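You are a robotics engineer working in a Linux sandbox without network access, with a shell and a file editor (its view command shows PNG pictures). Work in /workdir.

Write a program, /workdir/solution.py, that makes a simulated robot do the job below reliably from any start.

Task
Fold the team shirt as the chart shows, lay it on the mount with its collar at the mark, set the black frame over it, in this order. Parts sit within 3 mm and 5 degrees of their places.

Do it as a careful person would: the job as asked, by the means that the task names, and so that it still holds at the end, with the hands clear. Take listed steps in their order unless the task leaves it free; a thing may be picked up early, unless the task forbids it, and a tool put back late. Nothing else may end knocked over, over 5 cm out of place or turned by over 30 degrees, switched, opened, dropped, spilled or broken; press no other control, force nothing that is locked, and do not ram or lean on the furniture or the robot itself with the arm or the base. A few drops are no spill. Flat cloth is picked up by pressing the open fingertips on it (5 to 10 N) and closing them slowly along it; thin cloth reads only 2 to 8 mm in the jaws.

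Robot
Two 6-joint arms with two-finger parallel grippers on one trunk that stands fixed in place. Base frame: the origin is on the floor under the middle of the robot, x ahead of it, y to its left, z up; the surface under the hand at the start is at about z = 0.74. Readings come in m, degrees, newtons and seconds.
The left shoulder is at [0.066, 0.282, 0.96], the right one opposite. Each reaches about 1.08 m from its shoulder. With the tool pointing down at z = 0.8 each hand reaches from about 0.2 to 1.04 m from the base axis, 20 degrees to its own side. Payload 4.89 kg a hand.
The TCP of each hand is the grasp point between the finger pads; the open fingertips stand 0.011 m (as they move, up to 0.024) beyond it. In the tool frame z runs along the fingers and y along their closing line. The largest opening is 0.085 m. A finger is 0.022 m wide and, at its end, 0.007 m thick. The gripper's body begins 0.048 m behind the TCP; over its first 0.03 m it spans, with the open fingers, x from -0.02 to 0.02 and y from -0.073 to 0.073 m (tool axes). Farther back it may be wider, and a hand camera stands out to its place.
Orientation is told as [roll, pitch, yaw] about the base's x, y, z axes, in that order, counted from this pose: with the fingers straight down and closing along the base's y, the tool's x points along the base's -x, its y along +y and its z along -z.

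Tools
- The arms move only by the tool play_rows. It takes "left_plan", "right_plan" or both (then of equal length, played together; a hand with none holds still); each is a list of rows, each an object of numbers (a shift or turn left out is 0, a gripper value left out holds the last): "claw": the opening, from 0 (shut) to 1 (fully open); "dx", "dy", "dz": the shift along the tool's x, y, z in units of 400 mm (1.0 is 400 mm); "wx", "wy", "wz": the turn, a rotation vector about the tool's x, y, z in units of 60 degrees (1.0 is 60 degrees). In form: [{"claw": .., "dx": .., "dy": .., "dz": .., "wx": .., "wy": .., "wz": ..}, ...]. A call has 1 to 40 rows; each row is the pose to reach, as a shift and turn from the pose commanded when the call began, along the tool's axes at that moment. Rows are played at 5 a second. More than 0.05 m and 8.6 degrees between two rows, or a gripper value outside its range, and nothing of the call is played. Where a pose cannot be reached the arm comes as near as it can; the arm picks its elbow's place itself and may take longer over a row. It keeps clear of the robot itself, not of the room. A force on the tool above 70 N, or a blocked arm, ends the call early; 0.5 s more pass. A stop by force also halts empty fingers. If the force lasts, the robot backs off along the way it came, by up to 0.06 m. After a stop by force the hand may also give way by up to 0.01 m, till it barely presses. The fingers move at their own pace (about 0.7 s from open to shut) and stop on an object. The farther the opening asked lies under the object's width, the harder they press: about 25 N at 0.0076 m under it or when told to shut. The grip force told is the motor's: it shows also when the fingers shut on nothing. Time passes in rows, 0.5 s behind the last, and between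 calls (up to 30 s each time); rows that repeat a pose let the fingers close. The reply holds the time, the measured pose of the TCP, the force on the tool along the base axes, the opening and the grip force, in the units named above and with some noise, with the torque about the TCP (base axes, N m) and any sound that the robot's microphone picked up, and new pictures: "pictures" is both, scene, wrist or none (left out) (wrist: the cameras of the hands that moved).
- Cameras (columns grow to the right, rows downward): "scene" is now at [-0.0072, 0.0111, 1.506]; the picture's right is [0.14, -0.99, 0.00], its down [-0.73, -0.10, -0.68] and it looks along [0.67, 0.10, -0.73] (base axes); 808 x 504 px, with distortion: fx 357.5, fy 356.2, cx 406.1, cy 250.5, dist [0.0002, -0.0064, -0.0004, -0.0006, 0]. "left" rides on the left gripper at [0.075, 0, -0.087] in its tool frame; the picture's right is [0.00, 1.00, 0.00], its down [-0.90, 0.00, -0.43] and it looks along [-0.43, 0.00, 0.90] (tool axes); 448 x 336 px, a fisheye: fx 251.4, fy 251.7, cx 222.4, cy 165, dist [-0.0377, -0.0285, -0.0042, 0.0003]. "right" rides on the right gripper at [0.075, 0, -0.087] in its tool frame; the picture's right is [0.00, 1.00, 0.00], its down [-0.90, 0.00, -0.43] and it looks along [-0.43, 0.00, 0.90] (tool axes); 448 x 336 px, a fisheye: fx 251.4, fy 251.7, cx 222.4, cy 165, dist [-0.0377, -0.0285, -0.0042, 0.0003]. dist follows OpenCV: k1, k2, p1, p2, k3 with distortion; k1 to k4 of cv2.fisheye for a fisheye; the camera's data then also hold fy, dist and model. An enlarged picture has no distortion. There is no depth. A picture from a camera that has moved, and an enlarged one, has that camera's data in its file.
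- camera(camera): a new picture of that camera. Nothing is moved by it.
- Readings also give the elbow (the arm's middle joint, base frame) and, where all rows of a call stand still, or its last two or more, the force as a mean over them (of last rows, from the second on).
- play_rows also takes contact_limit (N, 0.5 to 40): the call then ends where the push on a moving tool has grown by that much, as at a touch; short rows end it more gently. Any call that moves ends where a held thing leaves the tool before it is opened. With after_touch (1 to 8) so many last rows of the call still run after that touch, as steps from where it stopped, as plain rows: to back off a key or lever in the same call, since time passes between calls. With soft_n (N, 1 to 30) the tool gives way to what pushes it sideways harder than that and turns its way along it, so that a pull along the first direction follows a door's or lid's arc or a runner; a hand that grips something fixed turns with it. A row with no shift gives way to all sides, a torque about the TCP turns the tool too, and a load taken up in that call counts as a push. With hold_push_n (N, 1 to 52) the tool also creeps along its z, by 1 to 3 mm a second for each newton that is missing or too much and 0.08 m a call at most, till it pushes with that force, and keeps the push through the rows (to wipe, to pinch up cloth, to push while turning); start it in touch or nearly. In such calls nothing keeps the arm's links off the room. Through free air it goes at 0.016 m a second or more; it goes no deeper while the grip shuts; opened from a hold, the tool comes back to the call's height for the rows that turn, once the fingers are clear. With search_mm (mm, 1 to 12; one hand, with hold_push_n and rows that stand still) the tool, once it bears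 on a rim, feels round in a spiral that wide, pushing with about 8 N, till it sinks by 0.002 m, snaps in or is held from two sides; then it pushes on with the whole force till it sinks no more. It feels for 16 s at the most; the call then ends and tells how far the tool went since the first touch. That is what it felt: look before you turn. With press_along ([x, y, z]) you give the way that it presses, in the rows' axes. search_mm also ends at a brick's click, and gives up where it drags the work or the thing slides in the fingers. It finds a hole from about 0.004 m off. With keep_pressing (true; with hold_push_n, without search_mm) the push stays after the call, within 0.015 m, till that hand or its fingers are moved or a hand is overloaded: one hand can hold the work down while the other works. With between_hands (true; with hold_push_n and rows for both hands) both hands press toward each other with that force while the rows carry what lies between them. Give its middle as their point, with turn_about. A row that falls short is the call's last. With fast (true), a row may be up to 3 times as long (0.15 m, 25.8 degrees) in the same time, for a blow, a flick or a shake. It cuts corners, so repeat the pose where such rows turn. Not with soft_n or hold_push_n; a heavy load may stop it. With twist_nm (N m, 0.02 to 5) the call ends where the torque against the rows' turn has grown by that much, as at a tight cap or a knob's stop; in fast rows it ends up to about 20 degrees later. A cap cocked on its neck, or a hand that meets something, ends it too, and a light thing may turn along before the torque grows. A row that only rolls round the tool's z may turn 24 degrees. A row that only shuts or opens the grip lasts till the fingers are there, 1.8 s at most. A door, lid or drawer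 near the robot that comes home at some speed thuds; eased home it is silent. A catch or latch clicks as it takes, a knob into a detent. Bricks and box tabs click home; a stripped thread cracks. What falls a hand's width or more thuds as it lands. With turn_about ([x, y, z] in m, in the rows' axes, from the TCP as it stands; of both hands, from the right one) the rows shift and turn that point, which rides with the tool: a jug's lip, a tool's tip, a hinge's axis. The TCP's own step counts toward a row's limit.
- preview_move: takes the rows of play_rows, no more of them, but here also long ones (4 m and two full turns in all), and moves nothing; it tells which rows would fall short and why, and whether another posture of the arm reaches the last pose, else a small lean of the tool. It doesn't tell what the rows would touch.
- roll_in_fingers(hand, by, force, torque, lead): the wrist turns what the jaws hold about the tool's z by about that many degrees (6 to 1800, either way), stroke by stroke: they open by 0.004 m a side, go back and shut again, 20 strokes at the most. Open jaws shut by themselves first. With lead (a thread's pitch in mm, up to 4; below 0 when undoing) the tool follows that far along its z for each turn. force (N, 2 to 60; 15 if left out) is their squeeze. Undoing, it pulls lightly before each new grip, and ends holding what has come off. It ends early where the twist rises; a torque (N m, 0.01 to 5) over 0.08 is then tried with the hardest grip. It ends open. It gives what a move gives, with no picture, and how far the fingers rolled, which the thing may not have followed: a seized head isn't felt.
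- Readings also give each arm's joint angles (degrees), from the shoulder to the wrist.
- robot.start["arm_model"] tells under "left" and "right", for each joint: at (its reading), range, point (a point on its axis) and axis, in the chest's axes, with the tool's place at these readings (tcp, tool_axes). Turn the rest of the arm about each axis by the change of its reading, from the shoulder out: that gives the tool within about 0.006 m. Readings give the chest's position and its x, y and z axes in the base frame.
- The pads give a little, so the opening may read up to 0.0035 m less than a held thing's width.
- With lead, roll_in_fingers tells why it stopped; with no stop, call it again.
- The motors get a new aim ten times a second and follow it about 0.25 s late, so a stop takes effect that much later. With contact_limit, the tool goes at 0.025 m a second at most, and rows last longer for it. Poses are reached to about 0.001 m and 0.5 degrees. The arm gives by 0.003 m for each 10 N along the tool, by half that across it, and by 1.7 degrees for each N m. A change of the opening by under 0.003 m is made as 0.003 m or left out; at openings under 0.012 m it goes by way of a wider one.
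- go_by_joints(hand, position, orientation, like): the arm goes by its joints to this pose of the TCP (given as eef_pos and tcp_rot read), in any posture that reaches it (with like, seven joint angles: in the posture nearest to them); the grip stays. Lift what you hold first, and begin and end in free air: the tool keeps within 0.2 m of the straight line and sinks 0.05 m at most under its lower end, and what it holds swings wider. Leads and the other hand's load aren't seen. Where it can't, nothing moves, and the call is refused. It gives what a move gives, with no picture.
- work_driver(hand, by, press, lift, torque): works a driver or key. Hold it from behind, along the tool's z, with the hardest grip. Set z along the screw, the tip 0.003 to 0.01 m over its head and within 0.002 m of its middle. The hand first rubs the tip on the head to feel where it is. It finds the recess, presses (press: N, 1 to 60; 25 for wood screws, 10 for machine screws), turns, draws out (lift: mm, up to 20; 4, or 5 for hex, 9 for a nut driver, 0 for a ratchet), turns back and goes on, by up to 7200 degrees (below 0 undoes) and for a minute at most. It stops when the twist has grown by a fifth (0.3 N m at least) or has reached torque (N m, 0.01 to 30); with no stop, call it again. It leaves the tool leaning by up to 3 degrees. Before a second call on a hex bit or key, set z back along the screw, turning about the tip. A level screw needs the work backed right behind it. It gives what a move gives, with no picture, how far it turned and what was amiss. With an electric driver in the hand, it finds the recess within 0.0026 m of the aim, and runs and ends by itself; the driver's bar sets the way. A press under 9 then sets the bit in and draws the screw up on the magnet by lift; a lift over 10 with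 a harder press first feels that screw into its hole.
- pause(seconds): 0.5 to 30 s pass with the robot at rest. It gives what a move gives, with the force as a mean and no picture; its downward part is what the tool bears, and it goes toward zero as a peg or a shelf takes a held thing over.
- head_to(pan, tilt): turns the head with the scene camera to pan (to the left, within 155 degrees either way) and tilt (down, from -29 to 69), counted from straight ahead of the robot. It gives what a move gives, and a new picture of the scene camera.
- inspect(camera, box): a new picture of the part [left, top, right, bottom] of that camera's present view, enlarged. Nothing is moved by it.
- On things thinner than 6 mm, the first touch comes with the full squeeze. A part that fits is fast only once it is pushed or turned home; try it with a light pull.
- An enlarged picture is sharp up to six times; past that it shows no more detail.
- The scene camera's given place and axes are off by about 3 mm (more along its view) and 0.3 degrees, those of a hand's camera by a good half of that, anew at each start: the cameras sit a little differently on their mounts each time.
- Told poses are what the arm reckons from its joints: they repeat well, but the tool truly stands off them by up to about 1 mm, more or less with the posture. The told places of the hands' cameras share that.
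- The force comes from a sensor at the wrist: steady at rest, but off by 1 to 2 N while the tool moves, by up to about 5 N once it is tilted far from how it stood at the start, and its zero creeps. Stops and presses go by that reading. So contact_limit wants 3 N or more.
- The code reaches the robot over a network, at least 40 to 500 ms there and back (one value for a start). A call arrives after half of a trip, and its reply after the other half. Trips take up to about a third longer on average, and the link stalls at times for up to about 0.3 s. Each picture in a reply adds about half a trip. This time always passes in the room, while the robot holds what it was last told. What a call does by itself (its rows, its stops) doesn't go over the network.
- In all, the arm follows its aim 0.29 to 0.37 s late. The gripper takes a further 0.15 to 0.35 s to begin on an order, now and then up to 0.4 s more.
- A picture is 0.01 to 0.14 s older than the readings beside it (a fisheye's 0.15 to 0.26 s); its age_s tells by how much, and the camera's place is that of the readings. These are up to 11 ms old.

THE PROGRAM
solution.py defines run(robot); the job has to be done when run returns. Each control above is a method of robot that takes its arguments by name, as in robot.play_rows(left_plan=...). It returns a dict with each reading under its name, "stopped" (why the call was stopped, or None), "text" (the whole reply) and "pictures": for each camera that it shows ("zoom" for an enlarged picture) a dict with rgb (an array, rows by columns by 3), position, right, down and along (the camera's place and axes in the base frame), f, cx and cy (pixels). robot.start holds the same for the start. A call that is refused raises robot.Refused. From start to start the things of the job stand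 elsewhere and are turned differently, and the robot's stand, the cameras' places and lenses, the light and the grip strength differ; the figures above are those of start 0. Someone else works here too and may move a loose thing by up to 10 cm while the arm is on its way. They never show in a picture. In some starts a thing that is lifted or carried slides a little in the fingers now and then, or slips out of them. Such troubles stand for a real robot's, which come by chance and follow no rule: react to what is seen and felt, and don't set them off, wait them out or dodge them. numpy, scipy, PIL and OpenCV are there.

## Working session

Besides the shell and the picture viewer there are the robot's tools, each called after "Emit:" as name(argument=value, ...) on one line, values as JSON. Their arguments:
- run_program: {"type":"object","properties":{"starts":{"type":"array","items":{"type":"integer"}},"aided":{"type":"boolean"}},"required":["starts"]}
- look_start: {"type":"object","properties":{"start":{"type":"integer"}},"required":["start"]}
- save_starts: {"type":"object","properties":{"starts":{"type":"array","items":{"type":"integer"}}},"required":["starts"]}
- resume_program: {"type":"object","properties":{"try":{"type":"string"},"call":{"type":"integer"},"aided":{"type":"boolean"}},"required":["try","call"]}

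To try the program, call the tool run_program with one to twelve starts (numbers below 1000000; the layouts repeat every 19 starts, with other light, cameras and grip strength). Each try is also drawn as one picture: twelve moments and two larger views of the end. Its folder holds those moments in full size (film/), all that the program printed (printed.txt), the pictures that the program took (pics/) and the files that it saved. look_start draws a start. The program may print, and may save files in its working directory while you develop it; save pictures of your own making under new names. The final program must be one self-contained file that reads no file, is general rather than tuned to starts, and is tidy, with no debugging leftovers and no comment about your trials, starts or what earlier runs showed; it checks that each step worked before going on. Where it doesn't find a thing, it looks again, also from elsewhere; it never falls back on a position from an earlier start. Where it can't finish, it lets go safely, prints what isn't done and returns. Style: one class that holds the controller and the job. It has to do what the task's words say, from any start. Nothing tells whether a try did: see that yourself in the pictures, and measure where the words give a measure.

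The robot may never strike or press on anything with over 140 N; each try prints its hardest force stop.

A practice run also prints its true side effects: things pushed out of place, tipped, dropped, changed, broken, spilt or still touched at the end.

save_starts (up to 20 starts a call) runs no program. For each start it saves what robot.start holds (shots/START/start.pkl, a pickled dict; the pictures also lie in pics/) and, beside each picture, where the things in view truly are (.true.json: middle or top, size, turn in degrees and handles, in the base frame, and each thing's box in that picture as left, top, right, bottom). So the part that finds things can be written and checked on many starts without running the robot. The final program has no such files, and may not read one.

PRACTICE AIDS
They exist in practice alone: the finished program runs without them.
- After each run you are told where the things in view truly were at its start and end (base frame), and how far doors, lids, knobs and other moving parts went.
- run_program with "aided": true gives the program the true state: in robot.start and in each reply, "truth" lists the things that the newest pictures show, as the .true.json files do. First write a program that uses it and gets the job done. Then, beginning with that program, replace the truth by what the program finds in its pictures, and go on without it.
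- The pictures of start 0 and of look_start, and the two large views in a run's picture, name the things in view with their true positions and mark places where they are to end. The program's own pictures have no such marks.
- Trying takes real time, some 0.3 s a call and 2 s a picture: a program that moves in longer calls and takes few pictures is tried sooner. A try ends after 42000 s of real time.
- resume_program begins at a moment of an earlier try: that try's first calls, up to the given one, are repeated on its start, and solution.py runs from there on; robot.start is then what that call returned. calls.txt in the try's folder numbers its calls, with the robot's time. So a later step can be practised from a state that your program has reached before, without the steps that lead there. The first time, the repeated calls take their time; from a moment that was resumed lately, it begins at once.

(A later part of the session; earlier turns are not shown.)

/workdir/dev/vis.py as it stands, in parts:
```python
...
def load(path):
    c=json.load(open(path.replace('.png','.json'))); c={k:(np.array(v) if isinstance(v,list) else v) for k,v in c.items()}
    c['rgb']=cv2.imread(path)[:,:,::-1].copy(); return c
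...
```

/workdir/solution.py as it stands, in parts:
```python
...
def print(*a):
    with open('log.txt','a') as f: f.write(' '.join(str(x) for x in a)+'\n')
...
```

View /tmp/m.png

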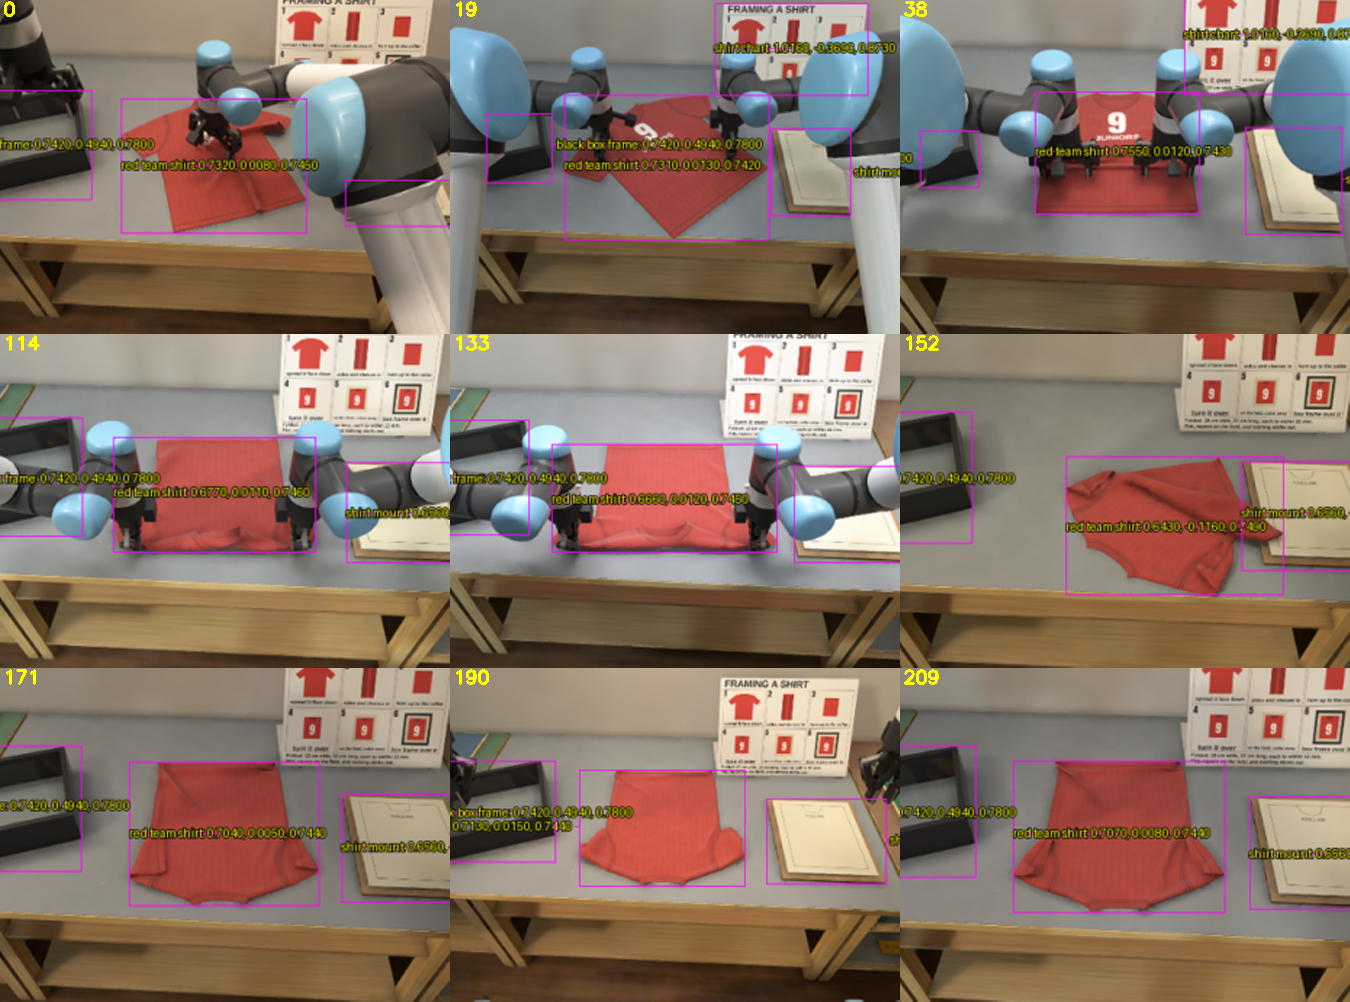

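```bash
cd /workdir
cat > core.py <<'EOF'
"""Frames a team shirt: folds it by the chart, lays it on the mount, sets the box frame over it."""

import cv2
import numpy as np
from scipy.spatial import cKDTree
from scipy.spatial.transform import Rotation

HANDS = ("left", "right")
SIDE = {"left": 1, "right": -1}
UP = np.array([0.0, 0.0, 1.0])
TOOL_DOWN = np.diag([-1.0, 1.0, -1.0])
JAW = 0.085  # largest opening
TIP = 0.024  # shut fingertips beyond the TCP
HALF_FINGER = 0.011

# Half of the flat shirt's outline: u runs from the hem to the collar, v across.
HALF_SHIRT = [(0.0, 0.1665), (0.264, 0.1675), (0.251, 0.205), (0.341, 0.260), (0.409, 0.146),
              (0.440, 0.066), (0.451, 0.055), (0.442, 0.042), (0.436, 0.015)]
SHIRT = np.array(HALF_SHIRT + [(u, -v) for u, v in reversed(HALF_SHIRT)])
HALF_BODY = 0.1665
NECK = 0.436
FOLDED = (0.22, 0.18)  # length and width by the chart


# ---------------------------------------------------------------- plane geometry
# A place is (x, y, heading in degrees) in the base frame.

def way(degrees):
    return np.array([np.cos(np.radians(degrees)), np.sin(np.radians(degrees)), 0.0])


def heading(vector):
    return np.degrees(np.arctan2(vector[1], vector[0]))


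def wrap(degrees, period=360.0):
    return (degrees + period / 2) % period - period / 2


def to_base(place, points):
    axes = np.array([way(place[2])[:2], way(place[2] + 90)[:2]])
    return np.asarray(place[:2]) + np.asarray(points, float) @ axes


def to_local(place, points):
    axes = np.array([way(place[2])[:2], way(place[2] + 90)[:2]])
    return (np.asarray(points, float)[..., :2] - place[:2]) @ axes.T


def along_outline(corners, step=0.002):
    """Evenly spaced points on a closed polygon, and the normal at each."""
    points, normals = [], []
    for a, b in zip(corners, np.roll(corners, -1, 0)):
        length = np.linalg.norm(b - a)
        count = max(1, int(length / step))
        points.append(a + (b - a) * np.arange(count)[:, None] / count)
        normals.append(np.tile([-(b - a)[1] / length, (b - a)[0] / length], (count, 1)))
    return np.vstack(points), np.vstack(normals)


def fit_outline(corners, points, place, keep=None):
    """Moves a polygon onto seen edge points. Gives its place and the share of it that was matched."""
    model, normals = along_outline(corners)
    if keep is not None:
        model, normals = model[keep(model)], normals[keep(model)]
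    place = np.array(place, float)
    tree = cKDTree(points)
    for scale in np.geomspace(0.04, 0.003, 25):
        distance, nearest = tree.query(to_base(place, model))
        miss = np.sum((to_local(place, points[nearest]) - model) * normals, 1)
        weight = 1 / (1 + (distance / scale) ** 2)
        rows = np.c_[normals, normals[:, 1] * model[:, 0] - normals[:, 0] * model[:, 1]]
        step = np.linalg.lstsq(rows * weight[:, None], miss * weight, rcond=None)[0]
        place = np.r_[to_base(place, step[:2]), place[2] + np.degrees(step[2])]
    return place, np.mean(distance < 0.006)


def fit_line(x, y, tolerance):
    """Slope and offset of the line that most of the points lie on, and their share."""
    best = np.ones(len(x), bool)
    most = 0
    picks = np.linspace(0, len(x) - 1, 14).astype(int)
    for i in picks:
        for j in picks[picks > i]:
            if abs(x[j] - x[i]) > 1e-3:
                near = np.abs(y[i] + (y[j] - y[i]) / (x[j] - x[i]) * (x - x[i]) - y) < tolerance
                if near.sum() > most:
                    best, most = near, near.sum()
    slope, offset = np.polyfit(x[best], y[best], 1)
    return slope, offset, best.mean()


# ---------------------------------------------------------------- pictures

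def project(picture, points):
    """Pixel coordinates of points in the base frame."""
    rays = np.asarray(points, float) - picture["position"]
    depth = np.maximum(rays @ picture["along"], 1e-3)
    x, y = rays @ picture["right"] / depth, rays @ picture["down"] / depth
    r2 = x * x + y * y
    if picture.get("model") == "fisheye":
        k, radius = picture["dist"], np.sqrt(r2) + 1e-9
        angle = np.arctan(radius)
        gain = angle * np.polyval([k[3], k[2], k[1], k[0], 1.0], angle ** 2) / radius
        x, y = x * gain, y * gain
    elif "dist" in picture:
        k1, k2, p1, p2, k3 = picture["dist"]
        gain = np.polyval([k3, k2, k1, 1.0], np.minimum(r2, 3.0))
        x, y = (x * gain + 2 * p1 * x * y + p2 * (r2 + 2 * x * x),
                y * gain + 2 * p2 * x * y + p1 * (r2 + 2 * y * y))
    return np.stack([picture["cx"] + picture["f"] * x, picture["cy"] + picture.get("fy", picture["f"]) * y], -1)


def top_view(picture, place, u_range, v_range, z, step=0.001):
    """The picture redrawn on a level plane (rows along u, columns along v), and each cell's (u, v)."""
    cells = np.stack(np.meshgrid(np.arange(*u_range, step), np.arange(*v_range, step), indexing="ij"), -1)
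    pixels = project(picture, np.dstack([to_base(place, cells), np.full(cells.shape[:2], z)])).astype(np.float32)
    return cv2.remap(picture["rgb"], pixels[..., 0], pixels[..., 1], cv2.INTER_LINEAR), cells


def is_red(rgb):
    r, g, b = np.moveaxis(cv2.GaussianBlur(rgb, (3, 3), 0).astype(np.float32), -1, 0)
    return (r > 45) & (r - g > 0.36 * r) & (g - b < 0.24 * (r - b))


def largest_blob(mask):
    """The largest patch of a mask with its holes filled, and the cells on its edge."""
    mask = cv2.morphologyEx(mask.astype(np.uint8), cv2.MORPH_OPEN, np.ones((3, 3), np.uint8))
    contours = cv2.findContours(mask, cv2.RETR_EXTERNAL, cv2.CHAIN_APPROX_NONE)[0]
    filled = np.zeros_like(mask)
    if not contours:
        return filled > 0, np.zeros((0, 2), int)
    edge = max(contours, key=cv2.contourArea)
    cv2.drawContours(filled, [edge], -1, 1, cv2.FILLED)
    return filled > 0, edge[:, 0, ::-1]


def cloth_outline(picture, z, step=0.0015):
    """Edge points and area of the red cloth on the bench, in the base frame."""
    view, cells = top_view(picture, (0, 0, 0), (0.3, 1.25), (-0.85, 0.75), z, step)
    blob, edge = largest_blob(is_red(view))
    return cells[edge[:, 0], edge[:, 1]], blob.sum() * step ** 2


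def fit_shirt(outline, headings, keep=None):
    fits = [fit_outline(SHIRT, outline, np.r_[outline.mean(0) - 0.235 * way(h)[:2], h], keep) for h in headings]
    return max(fits, key=lambda fit: fit[1])


def find_bench_edge(picture, near, z):
    """The bench's front edge before the point near, as a place that heads away from the robot."""
    view, cells = top_view(picture, (near[0], near[1], 0), (-0.45, 0.1), (-0.3, 0.3), z, 0.002)
    view = cv2.GaussianBlur(view, (3, 3), 0).astype(np.float32)
    warmth = (view[..., 0] - view[..., 2]) / (view.max(-1) + 1)
    lit = view.max(-1) > 50
    grey = np.median(warmth[-130:][(lit & ~is_red(view.astype(np.uint8)))[-130:]])
    top = lit & (np.abs(warmth - grey) < 0.12)
    wood = lit & (warmth > grey + 0.15) & (view[..., 1] - view[..., 2] > 0.3 * (view[..., 0] - view[..., 2]))
    runs = np.cumsum(top, 0)[::-1]
    woods = np.cumsum(wood, 0)[::-1]
    score = (runs[:-12] - runs[6:-6]) + (woods[6:-6] - woods[12:])
    rows = len(top) - 7 - np.argmax(score >= np.maximum(score.max(0) - 1, 9), 0)
    seen = score.max(0) >= 9
    if seen.sum() < 40:
        return None
    points = cells[rows[seen], np.nonzero(seen)[0]]
    slope, offset, share = fit_line(points[:, 1], points[:, 0], 0.004)
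    return np.array([near[0] + offset, near[1], -np.degrees(np.arctan(slope))]) if share > 0.4 else None
EOF
cat > dev/t_shirt.py <<'EOF'
import sys,pickle,json,time; sys.path.insert(0,'.')
from core import *
for i in range(19):
    s=pickle.load(open(f'shots/{i}/start.pkl','rb')); t=json.load(open(f'shots/{i}/pics/000_scene.true.json'))['things'][0]
    c=np.array(t['own_corners']); hem=(c[0]+c[1])/2; yaw=heading(np.array(t['neck'])-hem)
    t0=time.time(); p=s['pictures']['scene']; o,a=cloth_outline(p,.743); pl,q=fit_shirt(o,range(0,360,45))
    e=find_bench_edge(p,to_base(pl,(.22,0)),.74)
    print(i,np.round((pl[:2]-hem[:2])*1000),round(wrap(pl[2]-yaw),1),round(q,2),round(a,3),'edge',None if e is None else (np.round(e,3),np.round(to_local(e,pl),3)[0],round(yaw,1)),round(time.time()-t0,2))
EOF
python3 dev/t_shirt.py
```

```text
0 [3. 2.] -0.0 1.0 0.16 edge (array([ 0.463,  0.015, -2.831]), np.float64(0.039), np.float64(0.2)) 0.4
1 [-4.  1.] 0.5 0.99 0.156 edge (array([ 0.508, -0.071, -5.195]), np.float64(0.037), np.float64(-2.6)) 0.33
2 [-0.  4.] -0.3 0.99 0.157 edge (array([ 0.498, -0.048, -0.277]), np.float64(0.037), np.float64(3.1)) 0.33
3 [-0. -0.] 0.3 1.0 0.157 edge (array([ 0.443,  0.018, -3.407]), np.float64(0.037), np.float64(-0.6)) 0.34
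4 [2. 2.] 0.1 0.95 0.156 edge (array([0.484, 0.114, 6.583]), np.float64(0.038), np.float64(9.7)) 0.36
5 [-2.  2.] 0.4 0.57 0.145 edge (array([0.491, 0.086, 0.9  ]), np.float64(0.038), np.float64(4.0)) 0.42
6 [-4.  9.] 0.0 0.99 0.157 edge (array([0.448, 0.055, 2.451]), np.float64(0.038), np.float64(5.5)) 0.31
7 [-4. -7.] -0.2 1.0 0.157 edge (array([0.451, 0.101, 6.402]), np.float64(0.037), np.float64(9.7)) 0.27
8 [3. 3.] 0.0 1.0 0.162 edge (array([0.483, 0.131, 5.387]), np.float64(0.04), np.float64(8.5)) 0.27
9 [ 1. -1.] 0.1 1.0 0.16 edge (array([ 0.485,  0.017, -3.553]), np.float64(0.039), np.float64(-0.5)) 0.27
10 [-4.  4.] -0.0 1.0 0.156 edge (array([0.456, 0.082, 6.484]), np.float64(0.007), np.float64(7.0)) 0.32
11 [-2.  6.] 0.0 1.0 0.158 edge (array([ 0.562, -0.191, -5.637]), np.float64(0.038), np.float64(-2.7)) 0.5
12 [-3.  3.] -0.1 1.0 0.16 edge (array([ 0.567, -0.031,  2.708]), np.float64(0.021), np.float64(6.4)) 0.44
13 [ 4. -1.] 0.3 1.0 0.159 edge (array([ 0.425, -0.1  ,  2.166]), np.float64(0.039), np.float64(4.9)) 0.44
14 [  3. -10.] 0.1 0.95 0.155 edge (array([0.508, 0.049, 6.286]), np.float64(0.038), np.float64(9.3)) 0.3
15 [1. 3.] -0.2 0.99 0.157 edge (array([0.56 , 0.134, 6.46 ]), np.float64(0.038), np.float64(9.7)) 0.28
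16 [-2. -6.] -0.2 0.94 0.155 edge (array([ 0.475, -0.011, -2.398]), np.float64(0.038), np.float64(1.0)) 0.29
17 [-7.  9.] -0.3 0.99 0.156 edge (array([ 0.471, -0.042, -5.819]), np.float64(0.007), np.float64(-3.2)) 0.5
18 [-1. -4.] 0.4 0.99 0.156 edge (array([ 0.511, -0.093,  2.134]), np.float64(0.004), np.float64(1.3)) 0.46
```

```bash
cd /workdir && ls -la . dev runs && cat core.py
```

```text
.:
total 52
drwxr-xr-x  7 agent agent  4096 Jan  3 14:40 .
drwxr-xr-x 22 root  root   4096 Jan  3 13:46 ..
-rw-r--r--  1 agent agent  7459 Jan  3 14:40 core.py
drwxr-xr-x  2 agent agent  4096 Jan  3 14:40 dev
drwxr-xr-x  2 agent agent  4096 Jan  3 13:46 pics
drwxr-xr-x 29 agent agent  4096 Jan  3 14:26 runs
drwxr-xr-x 21 agent agent  4096 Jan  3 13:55 shots
-rw-r--r--  1 agent agent 10779 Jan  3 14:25 solution.py
drwxr-xr-x  3 agent agent  4096 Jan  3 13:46 start0

dev:
total 44
drwxr-xr-x 2 agent agent 4096 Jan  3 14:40 .
drwxr-xr-x 7 agent agent 4096 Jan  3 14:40 ..
-rw-r--r-- 1 agent agent 1713 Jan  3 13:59 e1.py
-rw-r--r-- 1 agent agent 3066 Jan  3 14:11 e2.py
-rw-r--r-- 1 agent agent 4357 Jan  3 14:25 e3.py
-rw-r--r-- 1 agent agent 6441 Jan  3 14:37 lib.py
-rw-r--r-- 1 agent agent 1259 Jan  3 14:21 mont.py
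-rw-r--r-- 1 agent agent  666 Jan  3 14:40 t_shirt.py
-rw-r--r-- 1 agent agent 1666 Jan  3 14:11 vis.py

runs:
total 116
drwxr-xr-x 29 agent agent 4096 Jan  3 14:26 .
drwxr-xr-x  7 agent agent 4096 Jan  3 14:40 ..
drwxr-xr-x  3 agent agent 4096 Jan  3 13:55 002_start1
drwxr-xr-x  4 agent agent 4096 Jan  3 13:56 003_start0
drwxr-xr-x  4 agent agent 4096 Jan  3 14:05 004_start0
drwxr-xr-x  4 agent agent 4096 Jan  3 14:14 005_start0
drwxr-xr-x  4 agent agent 4096 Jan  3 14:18 005_start114
drwxr-xr-x  4 agent agent 4096 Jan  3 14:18 005_start133
drwxr-xr-x  4 agent agent 4096 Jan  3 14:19 005_start152
drwxr-xr-x  4 agent agent 4096 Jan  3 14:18 005_start171
drwxr-xr-x  4 agent agent 4096 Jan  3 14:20 005_start19
drwxr-xr-x  4 agent agent 4096 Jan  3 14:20 005_start190
drwxr-xr-x  4 agent agent 4096 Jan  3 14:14 005_start209
drwxr-xr-x  4 agent agent 4096 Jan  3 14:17 005_start38
drwxr-xr-x  4 agent agent 4096 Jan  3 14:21 005_start57
drwxr-xr-x  4 agent agent 4096 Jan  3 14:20 005_start76
drwxr-xr-x  4 agent agent 4096 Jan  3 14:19 005_start95
drwxr-xr-x  4 agent agent 4096 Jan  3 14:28 006_start0
drwxr-xr-x  4 agent agent 4096 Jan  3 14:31 006_start114
drwxr-xr-x  4 agent agent 4096 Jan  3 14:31 006_start133
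drwxr-xr-x  4 agent agent 4096 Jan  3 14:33 006_start152
drwxr-xr-x  4 agent agent 4096 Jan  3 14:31 006_start171
drwxr-xr-x  4 agent agent 4096 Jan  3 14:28 006_start19
drwxr-xr-x  4 agent agent 4096 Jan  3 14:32 006_start190
drwxr-xr-x  4 agent agent 4096 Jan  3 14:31 006_start209
drwxr-xr-x  4 agent agent 4096 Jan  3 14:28 006_start38
drwxr-xr-x  4 agent agent 4096 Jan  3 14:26 006_start57
drwxr-xr-x  4 agent agent 4096 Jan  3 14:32 006_start76
drwxr-xr-x  4 agent agent 4096 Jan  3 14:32 006_start95
"""Frames a team shirt: folds it by the chart, lays it on the mount, sets the box frame over it."""

import cv2
import numpy as np
from scipy.spatial import cKDTree
from scipy.spatial.transform import Rotation

HANDS = ("left", "right")
SIDE = {"left": 1, "right": -1}
UP = np.array([0.0, 0.0, 1.0])
TOOL_DOWN = np.diag([-1.0, 1.0, -1.0])
JAW = 0.085  # largest opening
TIP = 0.024  # shut fingertips beyond the TCP
HALF_FINGER = 0.011

# Half of the flat shirt's outline: u runs from the hem to the collar, v across.
HALF_SHIRT = [(0.0, 0.1665), (0.264, 0.1675), (0.251, 0.205), (0.341, 0.260), (0.409, 0.146),
              (0.440, 0.066), (0.451, 0.055), (0.442, 0.042), (0.436, 0.015)]
SHIRT = np.array(HALF_SHIRT + [(u, -v) for u, v in reversed(HALF_SHIRT)])
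HALF_BODY = 0.1665
NECK = 0.436
FOLDED = (0.22, 0.18)  # length and width by the chart


# ---------------------------------------------------------------- plane geometry
# A place is (x, y, heading in degrees) in the base frame.

def way(degrees):
    return np.array([np.cos(np.radians(degrees)), np.sin(np.radians(degrees)), 0.0])


def heading(vector):
    return np.degrees(np.arctan2(vector[1], vector[0]))


def wrap(degrees, period=360.0):
    return (degrees + period / 2) % period - period / 2


def to_base(place, points):
    axes = np.array([way(place[2])[:2], way(place[2] + 90)[:2]])
    return np.asarray(place[:2]) + np.asarray(points, float) @ axes


def to_local(place, points):
    axes = np.array([way(place[2])[:2], way(place[2] + 90)[:2]])
    return (np.asarray(points, float)[..., :2] - place[:2]) @ axes.T


def along_outline(corners, step=0.002):
    """Evenly spaced points on a closed polygon, and the normal at each."""
    points, normals = [], []
    for a, b in zip(corners, np.roll(corners, -1, 0)):
        length = np.linalg.norm(b - a)
        count = max(1, int(length / step))
        points.append(a + (b - a) * np.arange(count)[:, None] / count)
        normals.append(np.tile([-(b - a)[1] / length, (b - a)[0] / length], (count, 1)))
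    return np.vstack(points), np.vstack(normals)


def fit_outline(corners, points, place, keep=None):
    """Moves a polygon onto seen edge points. Gives its place and the share of it that was matched."""
    model, normals = along_outline(corners)
    if keep is not None:
        model, normals = model[keep(model)], normals[keep(model)]
    place = np.array(place, float)
    tree = cKDTree(points)
    for scale in np.geomspace(0.04, 0.003, 25):
        distance, nearest = tree.query(to_base(place, model))
        miss = np.sum((to_local(place, points[nearest]) - model) * normals, 1)
        weight = 1 / (1 + (distance / scale) ** 2)
        rows = np.c_[normals, normals[:, 1] * model[:, 0] - normals[:, 0] * model[:, 1]]
        step = np.linalg.lstsq(rows * weight[:, None], miss * weight, rcond=None)[0]
        place = np.r_[to_base(place, step[:2]), place[2] + np.degrees(step[2])]
    return place, np.mean(distance < 0.006)


def fit_line(x, y, tolerance):
    """Slope and offset of the line that most of the points lie on, and their share."""
    best = np.ones(len(x), bool)
    most = 0
    picks = np.linspace(0, len(x) - 1, 14).astype(int)
    for i in picks:
        for j in picks[picks > i]:
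            if abs(x[j] - x[i]) > 1e-3:
                near = np.abs(y[i] + (y[j] - y[i]) / (x[j] - x[i]) * (x - x[i]) - y) < tolerance
                if near.sum() > most:
                    best, most = near, near.sum()
    slope, offset = np.polyfit(x[best], y[best], 1)
    return slope, offset, best.mean()


# ---------------------------------------------------------------- pictures

def project(picture, points):
    """Pixel coordinates of points in the base frame."""
    rays = np.asarray(points, float) - picture["position"]
    depth = np.maximum(rays @ picture["along"], 1e-3)
    x, y = rays @ picture["right"] / depth, rays @ picture["down"] / depth
    r2 = x * x + y * y
    if picture.get("model") == "fisheye":
        k, radius = picture["dist"], np.sqrt(r2) + 1e-9
        angle = np.arctan(radius)
        gain = angle * np.polyval([k[3], k[2], k[1], k[0], 1.0], angle ** 2) / radius
        x, y = x * gain, y * gain
    elif "dist" in picture:
        k1, k2, p1, p2, k3 = picture["dist"]
        gain = np.polyval([k3, k2, k1, 1.0], np.minimum(r2, 3.0))
        x, y = (x * gain + 2 * p1 * x * y + p2 * (r2 + 2 * x * x),
                y * gain + 2 * p2 * x * y + p1 * (r2 + 2 * y * y))
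    return np.stack([picture["cx"] + picture["f"] * x, picture["cy"] + picture.get("fy", picture["f"]) * y], -1)


def top_view(picture, place, u_range, v_range, z, step=0.001):
    """The picture redrawn on a level plane (rows along u, columns along v), and each cell's (u, v)."""
    cells = np.stack(np.meshgrid(np.arange(*u_range, step), np.arange(*v_range, step), indexing="ij"), -1)
    pixels = project(picture, np.dstack([to_base(place, cells), np.full(cells.shape[:2], z)])).astype(np.float32)
    return cv2.remap(picture["rgb"], pixels[..., 0], pixels[..., 1], cv2.INTER_LINEAR), cells


def is_red(rgb):
    r, g, b = np.moveaxis(cv2.GaussianBlur(rgb, (3, 3), 0).astype(np.float32), -1, 0)
    return (r > 45) & (r - g > 0.36 * r) & (g - b < 0.24 * (r - b))


def largest_blob(mask):
    """The largest patch of a mask with its holes filled, and the cells on its edge."""
    mask = cv2.morphologyEx(mask.astype(np.uint8), cv2.MORPH_OPEN, np.ones((3, 3), np.uint8))
    contours = cv2.findContours(mask, cv2.RETR_EXTERNAL, cv2.CHAIN_APPROX_NONE)[0]
    filled = np.zeros_like(mask)
    if not contours:
        return filled > 0, np.zeros((0, 2), int)
    edge = max(contours, key=cv2.contourArea)
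    cv2.drawContours(filled, [edge], -1, 1, cv2.FILLED)
    return filled > 0, edge[:, 0, ::-1]


def cloth_outline(picture, z, step=0.0015):
    """Edge points and area of the red cloth on the bench, in the base frame."""
    view, cells = top_view(picture, (0, 0, 0), (0.3, 1.25), (-0.85, 0.75), z, step)
    blob, edge = largest_blob(is_red(view))
    return cells[edge[:, 0], edge[:, 1]], blob.sum() * step ** 2


def fit_shirt(outline, headings, keep=None):
    fits = [fit_outline(SHIRT, outline, np.r_[outline.mean(0) - 0.235 * way(h)[:2], h], keep) for h in headings]
    return max(fits, key=lambda fit: fit[1])


def find_bench_edge(picture, near, z):
    """The bench's front edge before the point near, as a place that heads away from the robot."""
    view, cells = top_view(picture, (near[0], near[1], 0), (-0.45, 0.1), (-0.3, 0.3), z, 0.002)
    view = cv2.GaussianBlur(view, (3, 3), 0).astype(np.float32)
    warmth = (view[..., 0] - view[..., 2]) / (view.max(-1) + 1)
    lit = view.max(-1) > 50
    grey = np.median(warmth[-130:][(lit & ~is_red(view.astype(np.uint8)))[-130:]])
    top = lit & (np.abs(warmth - grey) < 0.12)
    wood = lit & (warmth > grey + 0.15) & (view[..., 1] - view[..., 2] > 0.3 * (view[..., 0] - view[..., 2]))
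    runs = np.cumsum(top, 0)[::-1]
    woods = np.cumsum(wood, 0)[::-1]
    score = (runs[:-12] - runs[6:-6]) + (woods[6:-6] - woods[12:])
    rows = len(top) - 7 - np.argmax(score >= np.maximum(score.max(0) - 1, 9), 0)
    seen = score.max(0) >= 9
    if seen.sum() < 40:
        return None
    points = cells[rows[seen], np.nonzero(seen)[0]]
    slope, offset, share = fit_line(points[:, 1], points[:, 0], 0.004)
    return np.array([near[0] + offset, near[1], -np.degrees(np.arctan(slope))]) if share > 0.4 else None
```

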